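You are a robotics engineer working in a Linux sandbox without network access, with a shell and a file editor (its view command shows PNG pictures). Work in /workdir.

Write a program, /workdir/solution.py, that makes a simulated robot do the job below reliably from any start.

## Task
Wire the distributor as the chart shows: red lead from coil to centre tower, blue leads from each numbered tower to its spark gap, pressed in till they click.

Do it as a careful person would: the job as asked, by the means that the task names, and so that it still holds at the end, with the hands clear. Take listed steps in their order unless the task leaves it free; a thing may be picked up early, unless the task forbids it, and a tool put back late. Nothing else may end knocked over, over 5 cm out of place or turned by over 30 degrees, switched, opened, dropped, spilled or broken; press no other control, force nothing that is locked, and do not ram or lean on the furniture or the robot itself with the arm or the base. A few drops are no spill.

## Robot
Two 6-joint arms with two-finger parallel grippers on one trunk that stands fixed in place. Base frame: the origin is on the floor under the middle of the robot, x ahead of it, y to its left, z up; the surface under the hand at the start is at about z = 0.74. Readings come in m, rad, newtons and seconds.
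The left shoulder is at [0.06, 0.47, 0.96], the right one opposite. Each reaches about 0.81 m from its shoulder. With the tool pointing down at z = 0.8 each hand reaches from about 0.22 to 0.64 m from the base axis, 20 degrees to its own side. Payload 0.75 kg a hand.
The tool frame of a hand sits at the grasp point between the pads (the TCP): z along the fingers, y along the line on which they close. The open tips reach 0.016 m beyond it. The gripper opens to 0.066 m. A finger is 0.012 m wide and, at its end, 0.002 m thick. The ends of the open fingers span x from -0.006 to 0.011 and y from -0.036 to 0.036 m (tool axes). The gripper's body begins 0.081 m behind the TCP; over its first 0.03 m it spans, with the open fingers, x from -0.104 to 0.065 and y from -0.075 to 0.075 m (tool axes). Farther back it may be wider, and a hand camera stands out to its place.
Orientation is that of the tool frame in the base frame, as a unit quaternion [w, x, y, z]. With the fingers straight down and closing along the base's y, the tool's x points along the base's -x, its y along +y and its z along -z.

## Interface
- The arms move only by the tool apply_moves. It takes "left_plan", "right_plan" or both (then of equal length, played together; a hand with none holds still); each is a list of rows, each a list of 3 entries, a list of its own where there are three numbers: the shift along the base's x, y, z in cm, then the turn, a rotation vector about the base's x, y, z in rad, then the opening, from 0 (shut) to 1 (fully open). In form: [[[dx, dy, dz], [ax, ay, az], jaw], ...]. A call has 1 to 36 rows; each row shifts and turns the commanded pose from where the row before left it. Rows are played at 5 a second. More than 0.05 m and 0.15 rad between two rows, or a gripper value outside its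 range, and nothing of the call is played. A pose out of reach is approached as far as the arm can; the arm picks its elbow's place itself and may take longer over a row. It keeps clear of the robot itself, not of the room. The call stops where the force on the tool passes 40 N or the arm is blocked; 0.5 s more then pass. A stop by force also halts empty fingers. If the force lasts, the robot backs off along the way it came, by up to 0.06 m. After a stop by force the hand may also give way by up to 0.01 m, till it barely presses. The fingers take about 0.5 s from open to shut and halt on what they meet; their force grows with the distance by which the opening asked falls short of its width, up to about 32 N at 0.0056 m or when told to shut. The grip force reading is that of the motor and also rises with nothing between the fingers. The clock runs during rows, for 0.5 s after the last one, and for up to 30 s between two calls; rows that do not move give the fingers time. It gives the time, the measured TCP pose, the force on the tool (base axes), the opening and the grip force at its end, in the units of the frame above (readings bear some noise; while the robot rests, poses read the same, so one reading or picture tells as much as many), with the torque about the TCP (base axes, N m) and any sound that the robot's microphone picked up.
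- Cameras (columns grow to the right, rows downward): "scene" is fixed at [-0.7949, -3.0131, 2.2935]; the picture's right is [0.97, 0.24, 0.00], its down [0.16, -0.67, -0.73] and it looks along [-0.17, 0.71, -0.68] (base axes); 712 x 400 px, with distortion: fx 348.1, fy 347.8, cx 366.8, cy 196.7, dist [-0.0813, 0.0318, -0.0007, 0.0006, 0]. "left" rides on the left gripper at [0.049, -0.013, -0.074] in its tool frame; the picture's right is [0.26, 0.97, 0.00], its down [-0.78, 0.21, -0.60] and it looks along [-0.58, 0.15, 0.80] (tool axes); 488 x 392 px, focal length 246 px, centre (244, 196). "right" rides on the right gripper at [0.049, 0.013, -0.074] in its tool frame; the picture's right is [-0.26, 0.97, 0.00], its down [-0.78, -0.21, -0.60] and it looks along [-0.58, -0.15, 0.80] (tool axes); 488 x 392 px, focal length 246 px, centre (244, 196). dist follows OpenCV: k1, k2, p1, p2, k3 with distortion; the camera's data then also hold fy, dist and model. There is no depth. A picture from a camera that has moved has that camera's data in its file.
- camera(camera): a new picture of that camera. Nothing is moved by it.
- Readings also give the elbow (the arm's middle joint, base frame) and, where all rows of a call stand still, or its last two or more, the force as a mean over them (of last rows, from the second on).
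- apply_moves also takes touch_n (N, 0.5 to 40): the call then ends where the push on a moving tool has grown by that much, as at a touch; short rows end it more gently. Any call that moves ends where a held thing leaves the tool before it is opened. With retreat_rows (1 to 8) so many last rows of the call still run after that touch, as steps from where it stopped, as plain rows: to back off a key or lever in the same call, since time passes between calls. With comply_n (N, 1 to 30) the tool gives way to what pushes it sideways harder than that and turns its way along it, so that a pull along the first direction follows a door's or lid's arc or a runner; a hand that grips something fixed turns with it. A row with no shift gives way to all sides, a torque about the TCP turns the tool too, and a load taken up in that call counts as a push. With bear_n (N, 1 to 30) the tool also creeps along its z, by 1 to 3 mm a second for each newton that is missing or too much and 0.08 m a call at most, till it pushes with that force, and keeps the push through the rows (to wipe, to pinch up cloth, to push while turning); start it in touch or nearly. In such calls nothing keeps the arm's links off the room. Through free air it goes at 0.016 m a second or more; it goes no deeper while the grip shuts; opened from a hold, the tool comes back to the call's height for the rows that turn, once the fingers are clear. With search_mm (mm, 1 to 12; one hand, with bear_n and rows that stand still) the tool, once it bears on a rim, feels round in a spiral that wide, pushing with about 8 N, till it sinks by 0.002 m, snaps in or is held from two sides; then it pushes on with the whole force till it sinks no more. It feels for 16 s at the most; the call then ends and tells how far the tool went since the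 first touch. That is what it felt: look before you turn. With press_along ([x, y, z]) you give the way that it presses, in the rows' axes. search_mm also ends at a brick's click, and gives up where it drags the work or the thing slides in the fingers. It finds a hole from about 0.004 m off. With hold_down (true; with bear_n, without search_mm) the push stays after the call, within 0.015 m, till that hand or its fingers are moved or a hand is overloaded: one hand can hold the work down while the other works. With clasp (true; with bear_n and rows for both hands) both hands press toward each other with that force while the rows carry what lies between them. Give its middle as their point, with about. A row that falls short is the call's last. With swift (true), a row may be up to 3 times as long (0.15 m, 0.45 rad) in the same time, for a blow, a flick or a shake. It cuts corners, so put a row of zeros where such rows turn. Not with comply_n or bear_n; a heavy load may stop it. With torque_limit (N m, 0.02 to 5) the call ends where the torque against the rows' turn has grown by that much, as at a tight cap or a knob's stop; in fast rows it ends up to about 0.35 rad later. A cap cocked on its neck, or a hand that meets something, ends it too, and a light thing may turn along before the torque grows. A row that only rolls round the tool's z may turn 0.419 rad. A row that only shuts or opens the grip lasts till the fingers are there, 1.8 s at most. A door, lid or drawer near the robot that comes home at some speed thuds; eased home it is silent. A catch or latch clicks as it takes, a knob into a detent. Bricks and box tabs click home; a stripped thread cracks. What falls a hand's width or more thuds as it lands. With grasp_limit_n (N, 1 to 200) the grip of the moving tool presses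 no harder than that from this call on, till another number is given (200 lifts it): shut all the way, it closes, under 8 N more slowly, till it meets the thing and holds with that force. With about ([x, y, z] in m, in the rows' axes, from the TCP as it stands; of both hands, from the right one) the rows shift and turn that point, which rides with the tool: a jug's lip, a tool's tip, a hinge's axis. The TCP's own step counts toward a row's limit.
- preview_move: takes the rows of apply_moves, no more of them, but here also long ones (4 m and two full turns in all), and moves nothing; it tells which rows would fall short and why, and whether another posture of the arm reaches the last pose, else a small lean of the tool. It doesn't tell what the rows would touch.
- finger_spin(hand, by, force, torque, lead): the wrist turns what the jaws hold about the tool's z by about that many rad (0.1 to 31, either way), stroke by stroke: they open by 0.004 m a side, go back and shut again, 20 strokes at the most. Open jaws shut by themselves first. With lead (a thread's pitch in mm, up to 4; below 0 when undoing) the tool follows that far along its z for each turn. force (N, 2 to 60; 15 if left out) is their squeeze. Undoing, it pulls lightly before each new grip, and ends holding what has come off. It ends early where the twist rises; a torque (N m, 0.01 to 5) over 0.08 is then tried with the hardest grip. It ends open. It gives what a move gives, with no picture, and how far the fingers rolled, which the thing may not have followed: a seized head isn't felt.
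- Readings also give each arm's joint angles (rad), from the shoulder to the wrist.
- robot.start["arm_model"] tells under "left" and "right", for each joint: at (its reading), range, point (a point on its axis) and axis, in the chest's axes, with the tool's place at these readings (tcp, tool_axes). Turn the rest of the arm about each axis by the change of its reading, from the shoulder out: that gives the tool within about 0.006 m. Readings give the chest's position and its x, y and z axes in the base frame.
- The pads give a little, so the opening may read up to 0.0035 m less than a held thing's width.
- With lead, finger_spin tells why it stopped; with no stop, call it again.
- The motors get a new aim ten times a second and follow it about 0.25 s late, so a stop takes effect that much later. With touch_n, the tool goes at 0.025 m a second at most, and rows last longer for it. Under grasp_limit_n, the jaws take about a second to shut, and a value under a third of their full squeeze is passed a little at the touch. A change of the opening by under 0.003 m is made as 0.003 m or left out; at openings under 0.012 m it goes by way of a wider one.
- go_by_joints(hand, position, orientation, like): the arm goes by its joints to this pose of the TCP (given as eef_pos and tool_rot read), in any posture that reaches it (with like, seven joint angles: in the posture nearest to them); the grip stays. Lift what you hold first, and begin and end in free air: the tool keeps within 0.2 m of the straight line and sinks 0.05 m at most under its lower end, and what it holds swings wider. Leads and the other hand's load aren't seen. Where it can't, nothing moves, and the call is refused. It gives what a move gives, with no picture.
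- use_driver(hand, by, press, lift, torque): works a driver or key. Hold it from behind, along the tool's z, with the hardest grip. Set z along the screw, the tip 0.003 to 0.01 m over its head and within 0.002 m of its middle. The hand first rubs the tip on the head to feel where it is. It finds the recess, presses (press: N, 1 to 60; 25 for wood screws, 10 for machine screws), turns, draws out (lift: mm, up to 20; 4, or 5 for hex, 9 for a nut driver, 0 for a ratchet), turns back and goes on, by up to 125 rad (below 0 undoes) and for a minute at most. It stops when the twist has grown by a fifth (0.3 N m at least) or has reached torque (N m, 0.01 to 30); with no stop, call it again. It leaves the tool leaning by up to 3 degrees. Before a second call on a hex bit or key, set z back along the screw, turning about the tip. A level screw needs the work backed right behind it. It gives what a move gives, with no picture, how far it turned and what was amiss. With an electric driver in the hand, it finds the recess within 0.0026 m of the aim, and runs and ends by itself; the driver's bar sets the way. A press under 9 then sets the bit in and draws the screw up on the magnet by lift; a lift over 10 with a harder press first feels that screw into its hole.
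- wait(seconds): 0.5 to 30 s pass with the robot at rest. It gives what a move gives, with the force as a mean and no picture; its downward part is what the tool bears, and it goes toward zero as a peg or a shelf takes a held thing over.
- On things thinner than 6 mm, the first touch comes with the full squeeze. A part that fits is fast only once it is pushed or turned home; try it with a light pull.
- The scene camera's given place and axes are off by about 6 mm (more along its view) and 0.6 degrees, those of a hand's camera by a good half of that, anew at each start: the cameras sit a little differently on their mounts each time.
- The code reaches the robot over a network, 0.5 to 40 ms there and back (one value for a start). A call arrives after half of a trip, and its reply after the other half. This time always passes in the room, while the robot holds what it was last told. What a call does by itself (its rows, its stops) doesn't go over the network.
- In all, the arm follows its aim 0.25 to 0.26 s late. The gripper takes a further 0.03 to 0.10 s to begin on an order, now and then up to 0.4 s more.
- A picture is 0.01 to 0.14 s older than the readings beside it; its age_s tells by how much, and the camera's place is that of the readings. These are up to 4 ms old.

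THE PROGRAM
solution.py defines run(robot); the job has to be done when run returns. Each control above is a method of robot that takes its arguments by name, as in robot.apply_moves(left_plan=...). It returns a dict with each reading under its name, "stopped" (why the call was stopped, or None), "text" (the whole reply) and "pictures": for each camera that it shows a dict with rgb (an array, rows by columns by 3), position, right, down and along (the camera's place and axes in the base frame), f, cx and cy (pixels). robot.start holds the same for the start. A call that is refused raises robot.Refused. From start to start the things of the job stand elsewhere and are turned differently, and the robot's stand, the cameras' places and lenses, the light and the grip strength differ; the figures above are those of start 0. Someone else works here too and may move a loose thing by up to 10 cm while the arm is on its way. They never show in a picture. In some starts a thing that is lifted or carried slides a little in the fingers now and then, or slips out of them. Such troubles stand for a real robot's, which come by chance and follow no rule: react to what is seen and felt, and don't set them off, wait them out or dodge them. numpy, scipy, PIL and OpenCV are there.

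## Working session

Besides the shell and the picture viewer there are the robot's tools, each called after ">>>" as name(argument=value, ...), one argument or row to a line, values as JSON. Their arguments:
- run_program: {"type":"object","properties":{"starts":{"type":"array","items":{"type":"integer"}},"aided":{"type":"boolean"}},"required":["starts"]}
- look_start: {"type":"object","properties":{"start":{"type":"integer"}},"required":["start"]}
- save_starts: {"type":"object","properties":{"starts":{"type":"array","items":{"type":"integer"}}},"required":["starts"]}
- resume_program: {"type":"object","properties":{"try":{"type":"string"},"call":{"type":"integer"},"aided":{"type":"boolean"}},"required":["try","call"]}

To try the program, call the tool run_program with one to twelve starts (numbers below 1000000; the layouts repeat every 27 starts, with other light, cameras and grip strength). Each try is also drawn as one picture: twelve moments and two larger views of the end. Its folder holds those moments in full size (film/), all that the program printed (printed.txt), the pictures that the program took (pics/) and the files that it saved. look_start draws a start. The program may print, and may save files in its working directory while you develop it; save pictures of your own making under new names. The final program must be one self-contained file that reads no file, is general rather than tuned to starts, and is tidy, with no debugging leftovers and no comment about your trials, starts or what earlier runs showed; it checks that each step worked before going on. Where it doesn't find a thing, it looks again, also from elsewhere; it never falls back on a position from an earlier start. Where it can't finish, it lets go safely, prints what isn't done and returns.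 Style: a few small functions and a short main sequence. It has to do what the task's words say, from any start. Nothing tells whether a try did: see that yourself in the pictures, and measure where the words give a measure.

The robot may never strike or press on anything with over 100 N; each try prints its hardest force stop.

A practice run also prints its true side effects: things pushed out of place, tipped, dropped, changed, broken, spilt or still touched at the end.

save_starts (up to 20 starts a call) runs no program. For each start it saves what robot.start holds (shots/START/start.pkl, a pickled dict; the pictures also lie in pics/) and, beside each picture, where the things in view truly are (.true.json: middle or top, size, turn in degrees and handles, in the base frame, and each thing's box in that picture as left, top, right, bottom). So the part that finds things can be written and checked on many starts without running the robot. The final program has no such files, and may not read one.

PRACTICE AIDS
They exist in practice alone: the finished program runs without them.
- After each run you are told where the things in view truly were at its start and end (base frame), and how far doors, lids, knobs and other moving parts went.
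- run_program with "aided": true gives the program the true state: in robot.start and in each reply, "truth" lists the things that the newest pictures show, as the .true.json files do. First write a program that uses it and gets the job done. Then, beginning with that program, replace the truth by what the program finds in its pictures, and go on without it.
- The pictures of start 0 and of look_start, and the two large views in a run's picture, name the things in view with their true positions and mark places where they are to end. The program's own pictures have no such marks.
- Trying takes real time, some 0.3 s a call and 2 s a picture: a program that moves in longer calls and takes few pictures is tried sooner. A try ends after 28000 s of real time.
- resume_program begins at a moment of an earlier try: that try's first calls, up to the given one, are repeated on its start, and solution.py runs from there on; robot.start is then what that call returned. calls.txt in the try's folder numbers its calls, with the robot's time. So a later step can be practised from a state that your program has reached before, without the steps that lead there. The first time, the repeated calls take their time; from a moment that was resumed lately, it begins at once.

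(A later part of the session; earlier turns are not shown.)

```bash
cd /workdir && cat src/f_bench.py src/g_grip.py
```

```text
# ---------------------------------------------------------------- the bench

# Further things to keep clear of, as boxes in the board's frame: the vacuum can and the chart's place.
KEEP_OUT = np.array([[(24, -82, 50), (73, -30, 100)], [(150, -350, 0), (400, 350, 80)], [(185, -350, 0), (400, 350, 270)]]) * MM


Lead = namedtuple("Lead", "hand colour sockets side")    # side: where the free boot best hangs, 1 for left of the hand
LEADS = [Lead("left", "red", ("coil", "centre tower"), -1), Lead("left", "blue", ("gap 1", "tower 1"), 1),
         Lead("right", "blue", ("gap 2", "tower 2"), 1), Lead("right", "blue", ("gap 3", "tower 3"), -1),
         Lead("right", "blue", ("gap 4", "tower 4"), -1)]


# How a cable rises from a boot: share of the way to the other socket, height over this one in mm, and stiffness.
LEGS = {"gap": [(0, 40, 1), (0, 85, 1), (-0.02, 130, 0.6), (-0.02, 175, 0.4), (0.04, 208, 0.35), (0.2, 222, 0.35), (0.45, 205, 0.35)],
        "tower": [(0, 40, 1), (0.03, 70, 1), (0.17, 100, 0.7), (0.36, 122, 0.4), (0.55, 142, 0.35)],
        "coil": [(0, 40, 1), (0.04, 85, 1), (0.15, 125, 0.5), (0.3, 165, 0.35), (0.5, 195, 0.35)]}
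LEGS["centre"] = LEGS["coil"]


@lru_cache
def obstacles(plugged):
    """The board's round parts with the boots in these sockets, points on their cables and how stiff each point is."""
    parts, cables = [ROUND_PARTS / MM], [np.zeros((0, 4))]
    for name, other in [ends for lead in LEADS for ends in (lead.sockets, lead.sockets[::-1]) if ends[0] in plugged]:
        (x, y, z), (x1, y1, _) = SOCKETS[name], SOCKETS[other]
        parts += [(x, y, 0, z + 27, 8, 8), (x, y, 0, z + 42, 5, 5)]
        leg = np.array([(x + share * (x1 - x), y + share * (y1 - y), z + rise, stiff) for share, rise, stiff in LEGS[name.split()[0]]])
        cables += [np.linspace(a, b, 2, endpoint=False) for a, b in zip(leg, leg[1:])] + [leg[-1]]
    cables = np.vstack(cables)
    return np.vstack(parts) * MM, cables[:, :3] * MM, cables[:, 3]


class Bench:
    """The arms, the board and the sockets that hold a boot."""

    def __init__(self, robot):
        self.arms = self.left, self.right = Arm(robot, "left"), Arm(robot, "right")
        self.board, self.sightings, self.plugged = None, [], ()
        self.lying, self.expected, self.dropped = [], None, False
        self.busy, self.choice, self.failed = None, (None, None), []

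    def seated(self):
        return [Boot(self.board.socket(name) - PIN * EZ, EZ) for name in self.plugged]

    def heading(self, arm, degrees):
        """A direction, counted from the board's x away from the arm's own side."""
        return self.board.yaw - degrees * DEG * arm.side

    def failures(self, kind, vector, within):
        """How often a choice like this has ended in a mishap."""
        return sum(np.linalg.norm(vector - other) < within for other_kind, other in self.failed if other_kind == kind)

    def clearances(self, centres, radii=0.0):
        """How far each ball is from the board, the boots in it and the chart."""
        p, parts = self.board.local(centres)[:, None], obstacles(self.plugged)[0]
        to_parts = np.maximum(np.hypot(p[..., 0] - parts[:, 0], p[..., 1] - parts[:, 1]) - (parts[:, 4] + parts[:, 5]) / 2, 0)
        to_parts = np.hypot(to_parts, np.maximum(p[..., 2] - parts[:, 3], 0))
        boxes = np.vstack([BOXES, KEEP_OUT])
        to_boxes = np.linalg.norm(np.maximum(np.maximum(boxes[:, 0] - p, p - boxes[:, 1]), 0), axis=2)
        return np.minimum(to_parts.min(axis=1), to_boxes.min(axis=1)) - radii

    def room(self, centres, radii):
        """How far some balls are from the board and the table."""
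        return min(self.clearances(centres, radii).min(), (centres[:, 2] - radii).min() - TABLE + 0.008)

    def snag(self, centres, radii):
        """How badly some balls run into the cables that are in, from 0 to 1."""
        _, points, stiffness = obstacles(self.plugged)
        gaps = (cdist(points, self.board.local(centres)) - radii).min(axis=1)
        return (0.8 * stiffness * ramp(gaps, 0.012, -0.015) + 0.2 * ramp(gaps, 0.06, 0) ** 2).max(initial=0)

    def strain(self, arm, point, axes, opening, room=0.003):
        """How awkward a tool pose is: 0 when it is easy, above 10 when it is out of the question."""
        q = arm.solve(point, axes)
        if q is None:
            return 100.0
        balls = arm.balls(point, axes, opening)
        return float(4 * ramp(arm.stretch(point, axes), 0.58, 0.602) + 3 * ramp(q[4], 0.35, 0.14) + 3 * ramp(abs(q[3]), 2.4, 2.75)
                     + 8 * max(0.0, 1 - self.room(*balls) / room) ** 2 + 8 * self.snag(*balls))

    def easiest(self, arm, choices, room=0.003, swing=0.0, opening=None):
        """Of some (cost, pose, ...), the one with the least cost, strain and turning of the forearm."""
        def total(choice):
            q = arm.solve(*choice[1])
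            if q is None:
                return np.inf
            return choice[0] + self.strain(arm, *choice[1], opening or max(arm.opening, arm.width), room) + swing * abs(q - arm.q)[3]

        return min(choices, key=total)

    def nearly(self, arm, point, axes, step=0.07):
        """A pose, leaned a little where that suits the wrist better."""
        return self.easiest(arm, [((abs(lean) + abs(veer)) / step, (point, turn(EZ * veer) @ turn(axes[:, 1] * lean) @ axes))
                                  for lean in np.arange(-3, 4) * step for veer in np.arange(-3, 4) * step], 0.002, 1.0)[1]

    def travel(self, arm, point, axes, speed=1.5, within=0.02):
        """Goes to a pose by the shortest way that keeps the hand and its boot clear of the board and the cables."""
        def room(q):
            centres, radii = arm.balls(*arm.pose(q), arm.opening if arm.held is None else arm.width)
            if arm.held is not None:
                boot = [arm.place(arm.held.at(s), q) for s in (0, 0.02, 0.04)]
                centres, radii = np.vstack([centres, boot]), np.r_[radii, 0, 0.008, 0.008]
            return min(self.room(centres, radii), 0.015) - 0.03 * self.snag(centres, radii)

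        ends = [arm.pose(), (point, axes)]
        goal = arm.solve(point, axes)
        if goal is None:
            raise Trouble(f"the {arm.name} arm can't reach {point.round(2)}")
        ways = []
        for lift, back in ((None, 0), (0, 0), (0.03, 0), (0, 0.05), (0.04, 0.05), (0.02, 0.11), (0.1, 0.05), (0.02, 0.18), (0.1, 0.15)):
            vias = [] if lift is None else [
                arm.solve(np.r_[p[:2], max(ends[0][0][2], point[2]) + lift] - back * level(bearing(a[:, 2] - a[:, 0])), a)
                for p, a in ends]
            stops = [arm.q, *[via for via in vias if via is not None], goal]
            path = [q for a, b in zip(stops, stops[1:]) for q in arm.path(a, b, speed)]
            tips = np.array([arm.place(TIPS, q) for q in path])
            wanted = np.minimum.reduce([np.full(len(path), 0.015)] + [
                room(q) + 0.2 * np.linalg.norm(tips - arm.place(TIPS, q), axis=1) for q in (arm.q, goal)])
            ways.append((min([room(q) for q in path] - wanted) - 0.0003 * len(ways), path))
            if ways[-1][0] > -0.004:
                break
        margin, path = max(ways, key=lambda way: way[0])
        if len(ways) > 1: note('  way', len(ways), margin / MM)
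        arm.follow(path)
        if np.linalg.norm(arm.pose()[0] - point) > within:
            arm.go(point, axes, 0.6, within)

    def park_pose(self, arm):
        return np.array([0.24, 0.47 * arm.side, 1.04]), tool_axes(-0.3 * arm.side, 15 * DEG)

    def park(self, arm):
        self.travel(arm, *self.park_pose(arm))
        arm.opening = FULL_OPENING
        arm.reset(*self.park_pose(arm))

    def use(self, arm):
        """Makes this the arm that works, and gets the other out of its way."""
        if self.busy not in (None, arm):
            self.travel(self.busy, *self.park_pose(self.busy), 2)
        self.busy = arm

    def calibrate(self):
        """Fits the board's place, the joints' zeros and the cameras' mounts to all sightings of the board."""
        spread = np.tile(np.repeat([0.04, 0.002, 0.004], [6, 3, 3]), 2)

        def misfit(x):
            board, errors = Board(*x[:3]), {self.left: x[3:15], self.right: x[15:]}
            rows = []
            for arm, reading, eye, axes in self.sightings:
                model_eye, model_axes = arm.camera_pose(reading, errors[arm])
                rows += [(board.world(eye) - model_eye) / MM, turn_of(board.axes @ axes @ model_axes.T) / (0.2 * DEG)]
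            return np.r_[np.concatenate(rows), x[3:] / spread, x[2] / 0.2]

        start = np.r_[self.board.origin[:2], self.board.yaw, self.left.errors, self.right.errors]
        x = least_squares(misfit, start, loss="soft_l1", f_scale=2, x_scale=0.01, max_nfev=15).x
        self.board, self.left.errors, self.right.errors = Board(*x[:3]), x[3:15], x[15:]

    def find_board(self, arm):
        """Looks for the board without knowing where it is, from several places if need be."""
        for y, heading in ((0.16, -20), (0.05, -10), (0.28, -25), (-0.05, -25)):
            arm.go(np.array([0.26, y * arm.side, 1.06]), tool_axes(heading * arm.side * DEG, 8 * DEG), 1.5, 0.03)
            view = arm.look()
            agree, eye, axes = search_board(view)
            if agree > 280:
                if self.board is None:
                    yaw = turn_of(view.axes @ axes.T)[2]
                    self.board = Board(*(view.eye - turn(EZ * yaw) @ eye)[:2], yaw)
                self.sightings.append((arm, arm.reading, eye, axes))
                return self.calibrate()
        raise Trouble("the board is nowhere to be seen")

    def survey(self):
        """Finds the board, and calibrates each arm by looking at it from several sides."""
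        for arm in self.arms:
            arm.reset(*self.park_pose(arm))
            arm.feel_slack()
        for arm in self.arms:
            self.find_board(arm)
            for heading, pitch, distance in ((50, -10, 0.36), (35, 30, 0.31), (5, 50, 0.31), (45, 55, 0.30), (80, 45, 0.32)):
                pose = arm.watch_pose(self.board.world(np.array([0, 0, 0.08])),
                                      self.heading(arm, heading), pitch * DEG, distance)
                if self.strain(arm, *pose, FULL_OPENING, 0.04) < 7:
                    self.travel(arm, *pose, 2)
                    view = arm.look()
                    _, pixels, normals = self.board.edges(view)
                    (du, dv), _ = view.best_shift(pixels, normals, 30)
                    view.axes = view.axes @ turn(np.array([dv, -du, 0]) / view.f)
                    if self.board.align(view, (8, 6, 5, 4, 3, 2, 2)) > 230:
                        self.sightings.append((arm, arm.reading, self.board.local(view.eye), self.board.axes.T @ view.axes))
                        self.calibrate()
            self.park(arm)

    def close_look(self, arm):
        """A view from near the board, with the camera's pose corrected by the board's edges."""
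        view = arm.look()
        points, pixels, normals = self.board.edges(view)
        view.agree, view.board = 0, self.board
        if len(points) > 30:
            (du, dv), _ = view.best_shift(pixels, normals, 12)
            distance = np.median((points - view.eye) @ view.axes[:, 2])
            view.eye = view.eye - view.axes @ np.array([du, dv, 0]) * distance / view.f
            view.agree = self.board.align(view, (5, 4, 3, 2, 2), 0.002, 0.008)
        return view

    def aim_at(self, arm, point, heading, pitch, distance):
        """Turns the open hand's camera to a point, from about this side."""
        arm.opening = FULL_OPENING
        self.travel(arm, *self.easiest(arm, [
            ((abs(veer) + abs(lean)) * 4, arm.watch_pose(point, heading + veer, pitch + lean, distance + back))
            for veer in np.arange(-4, 5) * 0.15 for lean in np.arange(-3, 3) * 0.15 for back in (0, 0.04)], 0.02, 0.3)[1])


# ---------------------------------------------------------------- holding a boot

TILT = 38 * DEG        # the fingers slant toward the pin, so that the camera sees it and the hand clears the posts
TILTS = np.array([22, 30, 38]) * DEG
BENDS = np.arange(-50, 51) * DEG
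GRIP_AT = 0.031        # from the pin's tip


def grip_pose(boot, toward, tilt, depth=0.008):
    """The tool pose that takes a boot from a given side; the boot's axis passes depth beyond the TCP."""
    toward = unit(toward - (toward @ boot.axis) * boot.axis)
    z = np.cos(tilt) * toward - np.sin(tilt) * boot.axis
    x = -np.cos(tilt) * boot.axis - np.sin(tilt) * toward
    return boot.at(GRIP_AT) - depth * z, np.c_[x, np.cross(z, x), z]


def carried(boot, point, axes):
    return Boot(point + axes @ boot.tip, axes @ boot.axis, boot.colour)


def in_tool(boot, point, axes):
    return Boot((boot.tip - point) @ axes, boot.axis @ axes, boot.colour)


def carry_pose(held, tip, axis, toward):
    """The tool pose that gives the held boot this place and axis, with the hand looking toward a direction."""
    forward = unit(np.cross(EY, held.axis))
    forward *= np.sign(forward[2])
    axes = np.c_[toward, np.cross(axis, toward), axis] @ np.c_[forward, np.cross(held.axis, forward), held.axis].T
    return tip - axes @ held.tip, axes


def upright_pose(held, tip, heading):
    return carry_pose(held, tip, EZ, level(heading))


def refind(view, boot, spread, belief, least=0.45, others=()):
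    """Finds a boot again near where it is expected, without taking one of the others for it."""
    sight = unit(boot.at(0.027) - view.eye)
    across = unit(np.cross(boot.axis, sight))
    count = int(spread / 0.002)
    middles = grid(boot.at(0.027), (across * 0.002, count), (np.cross(sight, across) * 0.002, count), (sight * 0.008, 1))
    guesses = best_boots(view, middles, fan(boot.axis, sight, 5 * DEG, 3 + count // 4), 0.08, 3)
    guesses = [Boot(guess.tip, guess.axis, boot.colour) for guess in guesses] + [boot]
    fits = [guess.fitted([view], belief) for guess in guesses]
    fits = [fit for fit in fits if fit.agree >= least and not any(fit.overlaps(other, view.eye) for other in others)]
    if not fits:
        raise Trouble("the boot is not where it was expected")
    return max(fits, key=lambda fit: fit.agree - np.linalg.norm(fit.at(0.027) - boot.at(0.027)) * 5)


def measure_held(arm, view):
    """Where the boot sits in the fingers now."""
    if not arm.has_boot():
        raise Trouble("there is no boot between the fingers")
    point, axes = arm.seen_pose(view)
    before = carried(arm.held, point, axes)

    def belief(boot):
        return np.r_[(boot.at(GRIP_AT) - point) @ axes[:, 1] / 0.003, (boot.tip - before.tip) / 0.003,
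                     (boot.axis - before.axis) / 0.03]

    boot = refind(view, before, 0.012, belief, least=0.25)
    arm.held = in_tool(boot, point, axes)
    return boot


def shut_on(arm, boot, pose):
    """Shuts the fingers on a boot that lies between them, and checks the grip."""
    arm.grip(0)
    arm.held, arm.taken_at = in_tool(boot, *pose), arm.pose()
    arm.held.tip[1] = 0
    measure_held(arm, arm.look())
    grip = arm.held.at(GRIP_AT)
    note('held', (grip / MM).round(1), arm.held.axis, arm.width / MM)
    if grip[2] > 0.0175 or abs((grip - 0.01 * EZ) @ arm.held.axis) > 0.007:
        raise Trouble("the boot sits badly in the fingers")


# ---------------------------------------------------------------- boots that lie on the table

def lying(boot):
    return [boot.axis[2] / 0.08, (boot.at(0.027)[2] - TABLE - 0.008) / 0.006]


def clutter(view, boot):
    """How much lies across the boot or where the fingers have to go."""
    maps, across = colour_maps(view), unit(np.cross(EZ, boot.axis))
    beside = [grid(boot.at(0.028) + 0.0145 * side * across, (boot.axis * 0.003, 4), (across * 0.002, 1)) for side in (1, -1)]
    upon = grid(boot.at(0.025), (boot.axis * 0.002, 10))
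    return (sum(sample(maps, view.project(spots)[None])[0][:, [0, 2, 3]].max(axis=1).mean() for spots in beside)
            + 3 * sample(maps, view.project(upon)[None])[0][:, 2:].max(axis=1).mean())


def cable_fan(view, boot):
    """For each of BENDS, how much cable lies on a line that leaves the boot at that angle."""
    lines = [boot.at(0.054) + np.outer(np.arange(0.01, 0.15, 0.004), level(bearing(boot.axis) + angle)) for angle in BENDS]
    cable = sample(colour_maps(view), view.project(np.array(lines) * [1, 1, 0] + (TABLE + 0.004) * EZ))
    return np.convolve(cable[..., 2 if boot.colour == "red" else 3].sum(axis=1), [1, 2, 1], "same")


def boots_on_table(bench, arm, x=0.22):
    """Looks over the table on this arm's side and before the board."""
    boots = []
    arm.opening = FULL_OPENING
    for offset in (0.46, 0.31, 0.14):
        y = np.clip(bench.board.origin[1] + offset * arm.side, -0.52, 0.52)
        bench.travel(arm, *bench.nearly(arm, np.array([x, y, 1.02]), tool_axes(0, 4 * DEG)), 2)
        view = arm.look()
        middles = grid(np.array([x + 0.15, y, TABLE + 0.009]), (EX * 0.003, 80), (EY * 0.003, 90))
        for guess in best_boots(view, middles, [level(a) for a in np.arange(0, 360, 10) * DEG], 0.2, 10):
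            boot = guess.fitted([view], lying, (3, 2, 2))
            if boot.agree > 0.5 and bench.clearances(boot.at(0.027)[None])[0] > 0:
                boot.clutter, boot.cable = clutter(view, boot), cable_fan(view, boot)
                boots.append(boot)
    distinct = []
    for boot in sorted(boots, key=lambda b: -b.agree):
        same = [other for other in distinct if np.linalg.norm(boot.at(0.027) - other.at(0.027)) < 0.013]
        if same:
            same[0].cable = np.maximum(same[0].cable, boot.cable)
        else:
            distinct.append(boot)
    return distinct


Lie = namedtuple("Lie", "side bend untidy")    # side of the other boot and bend of the lead, both positive to the left


def how_they_lie(boots):
    """Pairs the boots by their places; gives for each how its lead lies."""
    def mismatch(pair):
        a, b = pair
        gap = b.tip - a.tip
        return abs(np.linalg.norm(gap) - 0.044) / 0.02 + abs(gap @ unit(a.axis + b.axis)) / 0.015 + np.linalg.norm(a.axis - b.axis) / 0.2

    lies = {}
    for a, b in sorted(combinations(boots, 2), key=mismatch):
        if a.colour == b.colour and a not in lies and b not in lies and np.linalg.norm(a.tip - b.tip) < 0.12:
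            for one, other in ((a, b), (b, a)):
                side = np.sign(np.cross(one.axis, other.at(0.04) - one.at(0.04))[2])
                lies[one] = Lie(side, BENDS[(a.cable + b.cable).argmax()], min(mismatch((a, b)), 4))
    return {boot: lies.get(boot, Lie(0, 0, 4)) for boot in boots}


def table_grip(boot, tilt):
    """The grip on a lying boot that brings the fingertips just down to the table."""
    return grip_pose(boot, -EZ, tilt, 0.016 + 0.006 * np.tan(abs(tilt)) - 0.0075 / np.cos(tilt))


def pick_up(bench, arm, boot, tilt, others):
    """Takes a boot from the table and lifts it; the fingers go down midway between it and its neighbours."""
    gap = min([np.linalg.norm(other.at(s) - boot.at(GRIP_AT)) for other in others if other is not boot
               for s in (0.015, 0.025, 0.035)] + [0.03])
    point, axes = table_grip(boot, tilt)
    arm.opening = 0.05
    bench.travel(arm, *bench.nearly(arm, point + 0.15 * EZ, axes), 2)
    for height, spread, arm.opening in ((0.07, 0.016, 0.05), (0.025, 0.008, max(gap - 0.002, 0.021))):
        arm.go(point + height * EZ, axes, 1, 0.004)
        boot = refind(arm.look(), boot, spread, lying)
        point, axes = table_grip(boot, tilt)
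    arm.go(point + 0.012 * EZ, axes, 0.5, 0.0015)
    arm.shift(point - arm.pose()[0])
    shut_on(arm, boot, (point, axes))
    arm.go(point + 0.05 * EZ, axes, 0.6, 0.02)
    bench.travel(arm, *bench.easiest(arm, [(abs(x - min(point[0], 0.33)) * 20, (np.array([x, point[1], 0.96]), axes))
                                           for x in np.arange(0.2, 0.5, 0.02)])[1], 1.2)


def put_down(bench, arm, side=0):
    """Lays the held lead on the freest part of the table on this arm's side, trailing its free end on a given side."""
    def crowding(tip):
        mine = grid(tip + 0.03 * EX, (EX * 0.03, 1), (EY * 0.044, 1))
        gaps = [np.linalg.norm(mine - boot.at(s), axis=1).min() for boot in bench.lying for s in np.arange(0, 0.25, 0.02)]
        return -min(gaps + [0.05]) * 100 + abs(tip[0] - 0.26) * 10 + abs(tip[1] - bench.board.origin[1])

    tips = [np.array([x, y, TABLE + 0.013]) for x in (0.22, 0.26, 0.3, 0.34) for y in np.arange(0, 0.53, 0.02) * arm.side
            if (y - bench.board.origin[1]) * arm.side > 0.23]
    point, axes = bench.easiest(arm, [(crowding(tip), carry_pose(arm.held, tip, EX, -EZ)) for tip in tips])[1]
    bench.travel(arm, *bench.nearly(arm, point + [0.05, 0.06 * side, 0.2], axes))
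    arm.go(*bench.nearly(arm, point + [0.05, 0.05 * side, 0.07], axes), 1, 0.02)
    arm.go(*bench.nearly(arm, point + 0.015 * EZ, axes), 1, 0.008)
    arm.go(point, axes, 0.7, 0.02)
    bench.choice = "boot", arm.place(arm.held.tip)
    arm.release(0.03)
    arm.go(*bench.nearly(arm, point + 0.12 * EZ, axes), 1, 0.03)


# ---------------------------------------------------------------- boots that hang or lean anywhere

def loose_boots_in(bench, view, centre, radius, colour, known):
    """What one view shows of boots near a point, other than those known."""
    ahead = level(bearing(centre - view.eye))
    sight, across, count = unit(centre - view.eye), np.cross(EZ, ahead), int(radius / 0.003)
    middles = grid(centre, (sight * 0.025, count // 9), (across * 0.003, count), (np.cross(sight, across) * 0.003, count))
    middles = middles[(np.linalg.norm(middles - centre, axis=1) < radius) & (middles[:, 2] > TABLE - 0.01)]
    axes = [unit(axis + slant * sight) for axis in fan(across, sight, 9 * DEG, 20) for slant in (0, 0.8)]
    guesses = [guess for guess in best_boots(view, middles, axes, 0.1, 16)
               if guess.colour == colour and not any(guess.overlaps(boot, view.eye) for boot in known)]
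    boots = []
    for guess in guesses[:5]:
        boot = guess.fitted([view], lambda b: (b.axis - guess.axis) / 0.4)
        boot.score, boot.eye = guess.score + boot.agree, view.eye
        boots.append(boot)
    return [boot for boot in boots if boot.agree > 0.35]


def crossed(first, second):
    """The boot in space that fits two sightings best, scored by them and by how well they agree."""
    def misses(step):
        boot = first.moved(step)
        return np.concatenate([np.cross(unit(seen.at(s) - seen.eye), boot.at(s) - seen.eye) / 0.007
                               for seen in (first, second) for s in (0.002, 0.052)] + [step[3:] * 0.2])

    fit = least_squares(misses, np.zeros(6), x_scale=[0.01] * 3 + [0.3] * 3, max_nfev=20)
    boot = first.moved(fit.x)
    boot.score = first.score + second.score - np.linalg.norm(fit.fun)
    return boot


def locate(bench, views, centre, radius, colour, known):
    """Takes one view after another till two of them, from different sides, agree on a loose boot."""
    seen, boots = [], []
    for count, view in enumerate(views):
        new = loose_boots_in(bench, view, centre, radius, colour, known)
        boots += [crossed(a, b) for a in seen for b in new if unit(a.tip - a.eye) @ unit(b.tip - b.eye) < 0.97]
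        boots = [boot for boot in boots if bench.room(boot.at(0.027)[None], 0) > 0 and np.linalg.norm(boot.at(0.027) - centre) < radius]
        seen += new
        note('seen', [(round(b.score, 2), round(b.agree, 2)) for b in new], 'pairs', sorted([round(b.score, 2) for b in boots])[::-1][:3])
        best = max(boots, key=lambda boot: boot.score - 2 * np.linalg.norm(boot.at(0.027) - centre), default=None)
        if best and best.score > max(1.7 - 0.25 * count, 0.9):
            return best
    raise Trouble("no loose boot can be made out")


def find_loose(bench, arm, centre, radius, colour, heading):
    """Looks for a loose boot near a point on the board."""
    def views():
        for veer, pitch in ((20, 48), (-20, 48), (0, 15), (55, 45), (-55, 45), (90, 35), (-90, 35)):
            bench.aim_at(arm, centre, heading + veer * DEG, pitch * DEG, 0.12 + radius)
            yield bench.close_look(arm)

    return locate(bench, views(), centre, radius, colour, bench.seated() + bench.lying)


def usual_free_boot(held, lead):
    """Where the free boot of a lead without kinks hangs, in the tool's frame."""
    aside, drop = (0.045, 0.03) if lead.colour == "red" else (0.058, 0.08)
    return Boot(held.tip + aside * lead.side * EY - drop * held.axis, held.axis + 0.2 * lead.side * EY, lead.colour)


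def free_boot(bench, arm, lead):
    """Turns the upright lead before the other hand's camera; gives the boot that hangs free, in the tool's frame."""
    watcher = bench.left if arm is bench.right else bench.right
    tip = np.array([0.25, bench.board.origin[1] + 0.24 * arm.side, 0.94])
    poses = [bench.easiest(arm, [(5 * abs(veer), upright_pose(arm.held, tip, bench.heading(arm, degrees) + veer))
                                 for veer in np.arange(-2, 3) * 0.1])[1] for degrees in (55, 95, 20, 75, 120)]
    point, axes = poses[0]
    held = carried(arm.held, point, axes)

    def views():
        for pose in poses:
            bench.travel(arm, *pose)
            view, (now, turned) = watcher.look(), arm.pose()
            view.eye, view.axes = point + axes @ ((view.eye - now) @ turned), axes @ turned.T @ view.axes
            yield view

    boot = carried(usual_free_boot(arm.held, lead), point, axes)
    bench.travel(arm, point, axes)
    bench.aim_at(watcher, tip - 0.02 * EZ, bench.heading(watcher, 85), 42 * DEG, 0.28)
    with suppress(Trouble):
        boot = locate(bench, views(), tip, 0.2, lead.colour, [held])
    note('free', (upright_pose(Boot(0 * EZ, arm.held.axis), 0 * EZ, 0)[1] @ axes.T @ (boot.at(.027) - held.at(.027)) / MM).round(),
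         (upright_pose(arm.held, 0 * EZ, 0)[1] @ axes.T @ boot.axis).round(2), hasattr(boot, 'score'))
    bench.travel(watcher, *bench.park_pose(watcher), 2)
    return in_tool(boot, point, axes)


Grip = namedtuple("Grip", "cost arm toward tilt opening")


def loose_grip(bench, boot, onward, step=6):
    """The best way to take a loose boot; onward gives for each arm and slant what follows: its cost and heading."""
    best = Grip(200, bench.left, EX, TILT, 0.028)
    for (arm, tilt), (later, heading) in sorted(onward.items(), key=lambda item: item[1]):
        for toward in fan(unit(np.cross(boot.axis, [0.6, 0.8, 0.001])), boot.axis, step * DEG, 180 // step):
            point, axes = grip_pose(boot, toward, tilt)
            for opening, extra in ((0.028, 0), (0.022, 1.5)):
                cost = later + extra + np.linalg.norm(toward - level(heading)) + 3 * bench.failures("grip", toward, 0.3)
                cost += 200 * (axes[2, 2] > 0.1)
                for back, share in ((0, 1), (0.028, 0.5), (0.06, 0.3)):
                    if cost < best.cost:
                        cost += share * min(bench.strain(arm, point - back * axes[:, 2], axes, opening + 0.2 * max(back - 0.028, 0), 0.009),
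                                            100 if back == 0 else 20)
                if cost < best.cost:
                    best = Grip(cost, arm, toward, tilt, opening)
    return best


def take_loose(bench, boot, grip):
    """Closes in on a loose boot by sight and takes it."""
    cost, arm, toward, tilt, opening = grip
    note('take', arm.name[0], (bench.board.local(boot.at(0.027)) / MM).round(), boot.axis.round(2), 'cost', cost, 'h', round(bearing(toward) / DEG), toward[2], round(tilt / DEG), round(opening / MM))
    bench.use(arm)
    bench.choice = "grip", toward
    for distance, spread, arm.opening in ((0.085, 0.02, 0.055), (0.055, 0.016, 0.04), (0.028, 0.012, opening)):
        point, axes = grip_pose(boot, toward, tilt)
        bench.travel(arm, *bench.nearly(arm, point - distance * axes[:, 2], axes), 1.2, 0.12 * distance)
        view, before = bench.close_look(arm), boot
        with suppress(Trouble):
            boot = refind(view, boot, spread, lambda b: np.r_[(b.axis - before.axis) / 0.1, (b.tip - before.tip) / 0.008],
                          0.38, bench.seated())
            note('refound', (bench.board.local(boot.at(0.027)) / MM).round(), boot.axis.round(2), boot.agree)
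    point, axes = grip_pose(boot, toward, tilt)
    if bench.room(*arm.balls(point, axes, 0.02)) < -0.004:
        raise Trouble("there is no room for the fingers at the loose boot")
    arm.go(*bench.nearly(arm, point + arm.pose()[0] - arm.seen_pose(view)[0], axes, 0.02), 0.5, 0.0025)
    shut_on(arm, boot, (point, axes))
```

```bash
cd /workdir && cat src/h_plug.py src/i_main.py
```

```text
# ---------------------------------------------------------------- plugging a boot in

Entry = namedtuple("Entry", "cost socket heading way")


def way_back(point, entry, distance):
    """A point on the way out from a socket: first off the boot, then along the entry's way."""
    return point - 0.02 * level(entry.heading) - distance * level(entry.way) + (0.007 + 0.2 * distance) * EZ


def entries(bench, arm, held, name, headings=None):
    """For each heading of the hand at a socket, how awkward it is and the best way to come and go."""
    widest = 65 if name == "tower 1" else 115      # from farther round, lead 1 would be wound about the red one
    for heading in bench.heading(arm, np.arange(-10, widest + 1, 5)) if headings is None else headings:
        point, axes = upright_pose(held, bench.board.socket(name) - PIN * EZ, heading)
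        cost = max(bench.strain(arm, point + z * EZ, axes, 0.022) for z in (0, 0.03)) + 2 * bench.failures(name, heading, 0.2)
        ways = [Entry(cost, name, heading, heading + veer) for veer in (0, 0.5, -0.5, 1, -1)]
        yield ways[0] if cost > 20 else min(entry._replace(cost=cost + 0.3 * abs(entry.way - heading) + sum(
            min(bench.strain(arm, way_back(point, entry, distance), axes, 0.024), 12) / 4 for distance in (0.02, 0.045, 0.07, 0.1)))
            for entry in ways)


def onward_costs(bench, arms, name):
    """For each arm and slant of the grip, how awkward a socket is to reach and from which heading."""
    upright, costs = Boot(np.zeros(3), EZ), {}
    for arm in arms:
        for tilt in TILTS:
            entry = min(entries(bench, arm, in_tool(upright, *grip_pose(upright, EX, tilt, 0.01)), name))
            costs[arm, tilt] = entry.cost + ((TILT - tilt) / (8 * DEG)) ** 2 + 2 * (arm is not bench.busy), entry.heading
    return costs


def pin_offset(bench, arm, name):
    """From the socket's mouth to the pin's tip, and the turn that would set the boot upright."""
    view = bench.close_look(arm)
    boot = measure_held(arm, view)
    if view.agree < 25:
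        raise Trouble(f"the {name} can't be made out")
    note('  off', ((boot.tip - bench.board.socket(name)) / MM).round(1), (boot.axis[:2] / DEG).round(1), int(view.agree), boot.agree)
    return boot.tip - bench.board.socket(name), np.cross(boot.axis, EZ)


def hover(bench, arm, name):
    """Brings the pin just above the socket's mouth, with the boot upright; gives its height."""
    for attempt in range(7):
        offset, spin = pin_offset(bench, arm, name)
        swing = arm.jacobian(arm.held.tip)[:, 1]
        miss = offset - 0.004 * swing / swing[2]
        if attempt == 6 or np.hypot(*miss[:2]) < 1.2 * MM and abs(miss[2]) < 2.5 * MM and (attempt > 1 or np.linalg.norm(spin) < 1.2 * DEG):
            return offset[2]
        if offset[2] < 1 * MM:
            arm.relax()
            arm.shift((0.005 - offset[2]) * EZ, arm.held.tip)
        elif np.linalg.norm(spin) > 1.2 * DEG and attempt < 3:
            arm.lean(spin, arm.held.tip)
        else:
            arm.shift(-miss * (1 if attempt < 3 else 0.7), arm.held.tip)


def enter(bench, arm, name):
    """Sets the pin lightly on the socket and slides it, by sight, till it has dropped into the hole.

    The camera judges range worst, so the pin also feels along the line of sight.
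    """
    for _ in range(3):
        arm.lower(hover(bench, arm, name) + 0.007, arm.held.tip)
        note('lowered')
        for farther in np.array([0, 0, 0, 1.5, -1.5, 3, -3, 0]) * MM:
            offset, spin = pin_offset(bench, arm, name)
            aside = np.hypot(*offset[:2])
            if offset[2] < -1.4 * MM and aside < min(-offset[2] - 0.3 * MM, 3.5 * MM):
                return offset, spin
            if aside > 8 * MM or offset[2] < -5 * MM:
                break
            sight = level(bearing(arm.pose()[1][:, 2]))
            arm.shift(np.r_[-offset[:2], -0.0015 - max(offset[2], 0)] + farther * sight, arm.held.tip)
    raise Trouble(f"the pin did not find the {name}")


def press(arm):
    """Pushes straight down, ever harder and giving way to the sides, till just after the boot has snapped in."""
    start, snaps, forces = arm.q, arm.snaps, []
    with suppress(Trouble):
        for _ in range(16):
            last = arm.snaps > snaps
            step = arm.jacobian(arm.held.tip).T @ np.r_[0.5 * arm.force[:2], np.clip(arm.force[2] - 34, -4, 0)] / STIFFNESS
            step[3:] += 0.3 * (start - arm.q)[3:]
            arm.command([step / 2] * 2)
            forces.append(f'{arm.force[2]:.0f}/{np.hypot(*arm.force[:2]):.0f}' + '*' * (arm.snaps > snaps))
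            if last:
                break
    arm.relax()
    note('  press', *forces)


def grip_higher(arm):
    """Moves the fingers up a boot that stands in its socket, if their tips would land on the post."""
    short = 0.004 - (TIPS - arm.held.at(PIN)) @ arm.held.axis
    if short > 0.002:
        note('higher', short / MM)
        arm.grip(0.021)
        before = arm.pose()[0]
        arm.shift(short * EZ)
        arm.held = Boot(arm.held.tip - (arm.pose()[0] - before)[2] * arm.held.axis, arm.held.axis, arm.held.colour)
        arm.grip(0)


def push_home(bench, arm, name):
    """Enters and presses till the boot has been heard to snap in and is seen to sit deep."""
    snaps, offset = arm.snaps, np.zeros(3)
    for _ in range(4):
        if offset[2] > -6 * MM or np.hypot(*offset[:2]) > 9 * MM:
            offset, spin = enter(bench, arm, name)
        else:
            grip_higher(arm)
        if np.linalg.norm(spin) > 1.2 * DEG:
            arm.lean(spin, arm.held.tip)
        press(arm)
        offset, spin = pin_offset(bench, arm, name)
        if arm.snaps > snaps and offset[2] < -10 * MM:
            return
    raise Trouble(f"the boot did not snap into the {name}")


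def withdraw(bench, arm, entry, distance):
    """Draws the hand back along an entry's way; where a lead has hooked it, it gives way and slips out sideways."""
    (point, axes), gone = arm.pose(), 0
    for _ in range(16):
        pose = bench.nearly(arm, way_back(point, entry, gone), axes)
        if gone > 0.08 and arm.solve(*pose) is None:
            return
        arm.go(*pose, 1, 1)
        if np.linalg.norm(arm.force) > 12 and gone > 0:
            note('hooked', gone, arm.force, arm.reply[arm.name + '_wrist_torque'])
            gone = max(gone - 0.028, 0.001)
            aside = min((0.025 * side * axes[:, 1] for side in (1, -1)), key=lambda step: sum(
                bench.strain(arm, way_back(point + step, entry, gone + ahead), axes, arm.opening) for ahead in (0, 0.03)))
            point = point + aside
        elif gone < distance:
            gone += 0.028
        else:
            return
    raise Trouble("a lead has hooked the hand")


def plug(bench, arm, entry):
    """Plugs the held boot into a socket and lets go of it; gives the entry as it was made."""
    name, top = entry.socket, bench.board.socket(entry.socket)
    bench.choice = name, entry.heading
    point, axes = upright_pose(arm.held, top + 0.024 * EZ, entry.heading)
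    bench.travel(arm, *bench.nearly(arm, way_back(point, entry, 0.11), axes))
    arm.feel_slack()
    measure_held(arm, bench.close_look(arm))
    entry = min(entries(bench, arm, arm.held, name, entry.heading + np.arange(-3, 4) * 3 * DEG),
                key=lambda other: other.cost + 3 * abs(other.heading - entry.heading))
    note('entry', name, 'cost', entry.cost, 'h', round(entry.heading / DEG), 'w', round(entry.way / DEG))
    point, axes = upright_pose(arm.held, top + 0.024 * EZ, entry.heading)
    for distance in (0.055, 0):
        arm.go(*bench.nearly(arm, way_back(point, entry, distance), axes), 1, 0.012)
    arm.go(point - 0.015 * EZ, axes, 0.6, 0.005)
    note('  force', arm.force)
    push_home(bench, arm, name)
    bench.plugged += (name,)
    arm.release(0.024)
    return entry


# ---------------------------------------------------------------- one lead

def choose_boot(bench, arm, lead, boots):
    """The lying boot, and the slant of the grip, that suit this lead best. A steep grip only serves to move a lead."""
    lies = how_they_lie(boots)
    tilts = {0: 9, -20 * DEG: 10, **{tilt: cost for (_, tilt), (cost, _) in onward_costs(bench, [arm], lead.sockets[0]).items()}}
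    choices = []
    for boot in boots:
        away, (side, bend, untidy) = (boot.tip[1] - bench.board.origin[1]) * arm.side, lies[boot]
        cost = (3 * (side != lead.side) + 8 * ramp(-side * bend, 3 * DEG, 9 * DEG) + 0.5 * untidy + 6 * boot.clutter
                + 4 * (1 - boot.agree) + 8 * boot.tip[0] + 10 * abs(away) + 4 * bench.failures("boot", boot.tip, 0.025)
                + (-4 if arm is bench.right else 20) * (away < 0.17 and lead.colour == "blue"))
        choices += [(cost + extra, table_grip(boot, tilt), boot, tilt) for tilt, extra in tilts.items()]
    note([(b.colour, b.at(.027)[:2], round(bearing(b.axis) / DEG), b.clutter, int(lies[b].side), round(lies[b].bend / DEG), lies[b].untidy) for b in boots])
    return bench.easiest(arm, choices, 0.004, 0, 0.028)[2:]


def clear_board(bench, arm, colour):
    """Moves a lead that has fallen on the board to the table."""
    heading, middle = bench.heading(arm, 50), bench.board.world(np.array([-0.03, 0.05 * arm.side, 0.05]))
    boot = find_loose(bench, arm, middle, 0.19, colour, heading)
    take_loose(bench, boot, loose_grip(bench, boot, {(arm, tilt): (0, heading) for tilt in TILTS}))
    arm.go(*bench.nearly(arm, np.r_[arm.pose()[0][:2], 1.02], arm.pose()[1]), 1, 0.03)
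    put_down(bench, arm)


def fetch(bench, arm, lead):
    """Takes a lead by one of its boots."""
    due = sum(2 for other in LEADS[LEADS.index(lead):] if other[:2] == lead[:2])
    for x in (0.22, 0.22, 0.36, 0.22):
        bench.lying = boots_on_table(bench, arm, x)
        boots = [boot for boot in bench.lying if boot.colour == lead.colour]
        if len(boots) < due - 1 and bench.dropped:
            bench.dropped = False
            clear_board(bench, arm, lead.colour)
        elif boots:
            boot, tilt = choose_boot(bench, arm, lead, boots)
            note('chosen', boot.at(.027), round(tilt / DEG))
            bench.choice, bench.lying = ("boot", boot.tip), [other for other in bench.lying if other is not boot]
            pick_up(bench, arm, boot, tilt, bench.lying)
            if tilt > 0:
                return
            put_down(bench, arm)
    bench.dropped = True
    raise Trouble(f"no {lead.colour} lead can be taken")


def settled(bench, boot):
    """A hanging boot, raised till it stands on what is under it."""
    lifts = np.arange(0, 0.12, 0.004)
    tips = boot.tip + lifts[:, None] * EZ
    free = (bench.clearances(tips) > 0) & (tips[:, 2] > TABLE)
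    return Boot(tips[free.argmax() if free.any() else -1], boot.axis, boot.colour)


def hanging_cost(bench, boot, entry, other):
    """How badly a free boot would hang: against the board, among the cables, or so that the lead must twist."""
    top, rest = bench.board.socket(entry.socket), settled(bench, boot)
    leg = np.array([rest.at(s) for s in (0.02, 0.04, 0.07, 0.11, 0.15)])
    pinch = ramp(np.linalg.norm((boot.at(0.04) - top)[:2]), 0.04, 0.02)
    twist = wrap(bearing(boot.at(0.054) - top) - bearing(bench.board.socket(other) - top))
    return (2 * ((rest.tip[2] - boot.tip[2]) / 0.04) ** 2 + 6 * ramp(bench.room(leg[:3], 0.004), 0.012, -0.008) + 1.2 * twist ** 2
            + 10 * pinch + 3 * sum(bench.snag(leg - distance * level(entry.way), 0.008) for distance in (0, 0.03, 0.06)))


def plan(bench, arm, lead, free):
    """The first socket and heading after which the free boot is best taken and plugged in, and where it will hang."""
    before, plans = bench.plugged, []
    for first, second in (lead.sockets, lead.sockets[::-1]):
        choices = []
        for entry in entries(bench, arm, arm.held, first):
            boot = carried(free, *upright_pose(arm.held, bench.board.socket(first) - PIN * EZ, entry.heading))
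            choices.append((entry.cost + hanging_cost(bench, boot, entry, second) + 3 * ("tower" in first), entry, settled(bench, boot)))
        bench.plugged = before + (first,)
        onward = onward_costs(bench, bench.arms, second)
        for cost, entry, boot in sorted(choices)[:12]:
            if not plans or cost < min(plans)[0]:
                plans.append((cost + loose_grip(bench, boot, onward, 10).cost, entry, boot))
        bench.plugged = before
    return min(plans)


def first_end(bench, arm, lead):
    bench.use(arm)
    fetch(bench, arm, lead)
    free = free_boot(bench, arm, lead)
    cost, entry, bench.expected = plan(bench, arm, lead, free)
    note('plan', entry.socket, round(entry.heading / DEG), 'cost', cost, (bench.board.local(bench.expected.at(0.027)) / MM).round(), bench.expected.axis.round(2))
    if not bench.failed and cost > 12 and cost > plan(bench, arm, lead, usual_free_boot(arm.held, lead))[0] + 9:
        put_down(bench, arm, np.sign(free.at(0.15)[1]))
        raise Trouble("the lead hangs awkwardly from this boot")
    withdraw(bench, arm, plug(bench, arm, entry), 0.05)


def second_end(bench, lead, name):
    onward = onward_costs(bench, bench.arms, name)
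    grip, middle = loose_grip(bench, bench.expected, onward), bench.expected.at(0.027)
    heading = bearing(grip.toward + 0.3 * level(onward[grip.arm, TILT][1]))
    bench.use(grip.arm)
    bench.expected = find_loose(bench, grip.arm, middle, min(0.1 + 0.02 * len(bench.failed), 0.16), lead.colour, heading)
    grip = loose_grip(bench, bench.expected, onward)
    take_loose(bench, bench.expected, grip)
    withdraw(bench, grip.arm, plug(bench, grip.arm, min(entries(bench, grip.arm, grip.arm.held, name))), 0.16)


def back_out(bench, arm, tethered):
    """After a mishap: puts a boot that is still held back, frees the hand and parks it."""
    bench.failed.append(bench.choice)
    with suppress(Trouble):
        arm.relax()
        if arm.held is not None and arm.has_boot():
            point, axes = arm.pose()
            if np.linalg.norm(point - arm.taken_at[0]) > 0.015:
                arm.go(*bench.nearly(arm, point + 0.035 * EZ, axes), 0.5, 1)
                bench.travel(arm, *arm.taken_at) if tethered else put_down(bench, arm)
        elif arm.held is not None:
            bench.dropped = True
    for veer in (0, 0.8, -0.8):
        with suppress(Trouble):
            arm.release(max(arm.opening, 0.026))
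            axes = arm.pose()[1]
            heading = bearing(axes[:, 2] - axes[:, 0])
            if bench.room(*arm.balls(*arm.pose(), arm.opening)) < 0.06:
                arm.go(*bench.nearly(arm, arm.pose()[0] - 0.015 * axes[:, 2], axes), 0.7, 1)
                withdraw(bench, arm, Entry(0, None, heading, heading - veer * arm.side), 0.08)
            bench.park(bench.left)
            return bench.park(bench.right)


def wire(bench, lead):
    """Plugs in both ends of a lead, starting again from what is found after each mishap."""
    arm, bench.failed = getattr(bench, lead.hand), []
    for _ in range(TRIES):
        try:
            if not set(lead.sockets) & set(bench.plugged):
                mark(bench, lead)
                first_end(bench, arm, lead)
            for name in set(lead.sockets) - set(bench.plugged):
                mark(bench, lead)
                second_end(bench, lead, name)
            return bench.park(bench.busy)
        except Trouble as trouble:
            oops(trouble)
            back_out(bench, bench.busy, bool(set(lead.sockets) & set(bench.plugged)))


def run(robot):
    bench = Bench(robot)
    try:
        bench.survey()
        for lead in LEADS:
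            wire(bench, lead)
    except Trouble as trouble:
        print(f"Stopped: {trouble}")
    empty = [name for name in SOCKETS if name not in bench.plugged]
    print(f"Not wired: {', '.join(empty)}" if empty else "All five leads are in.")
```

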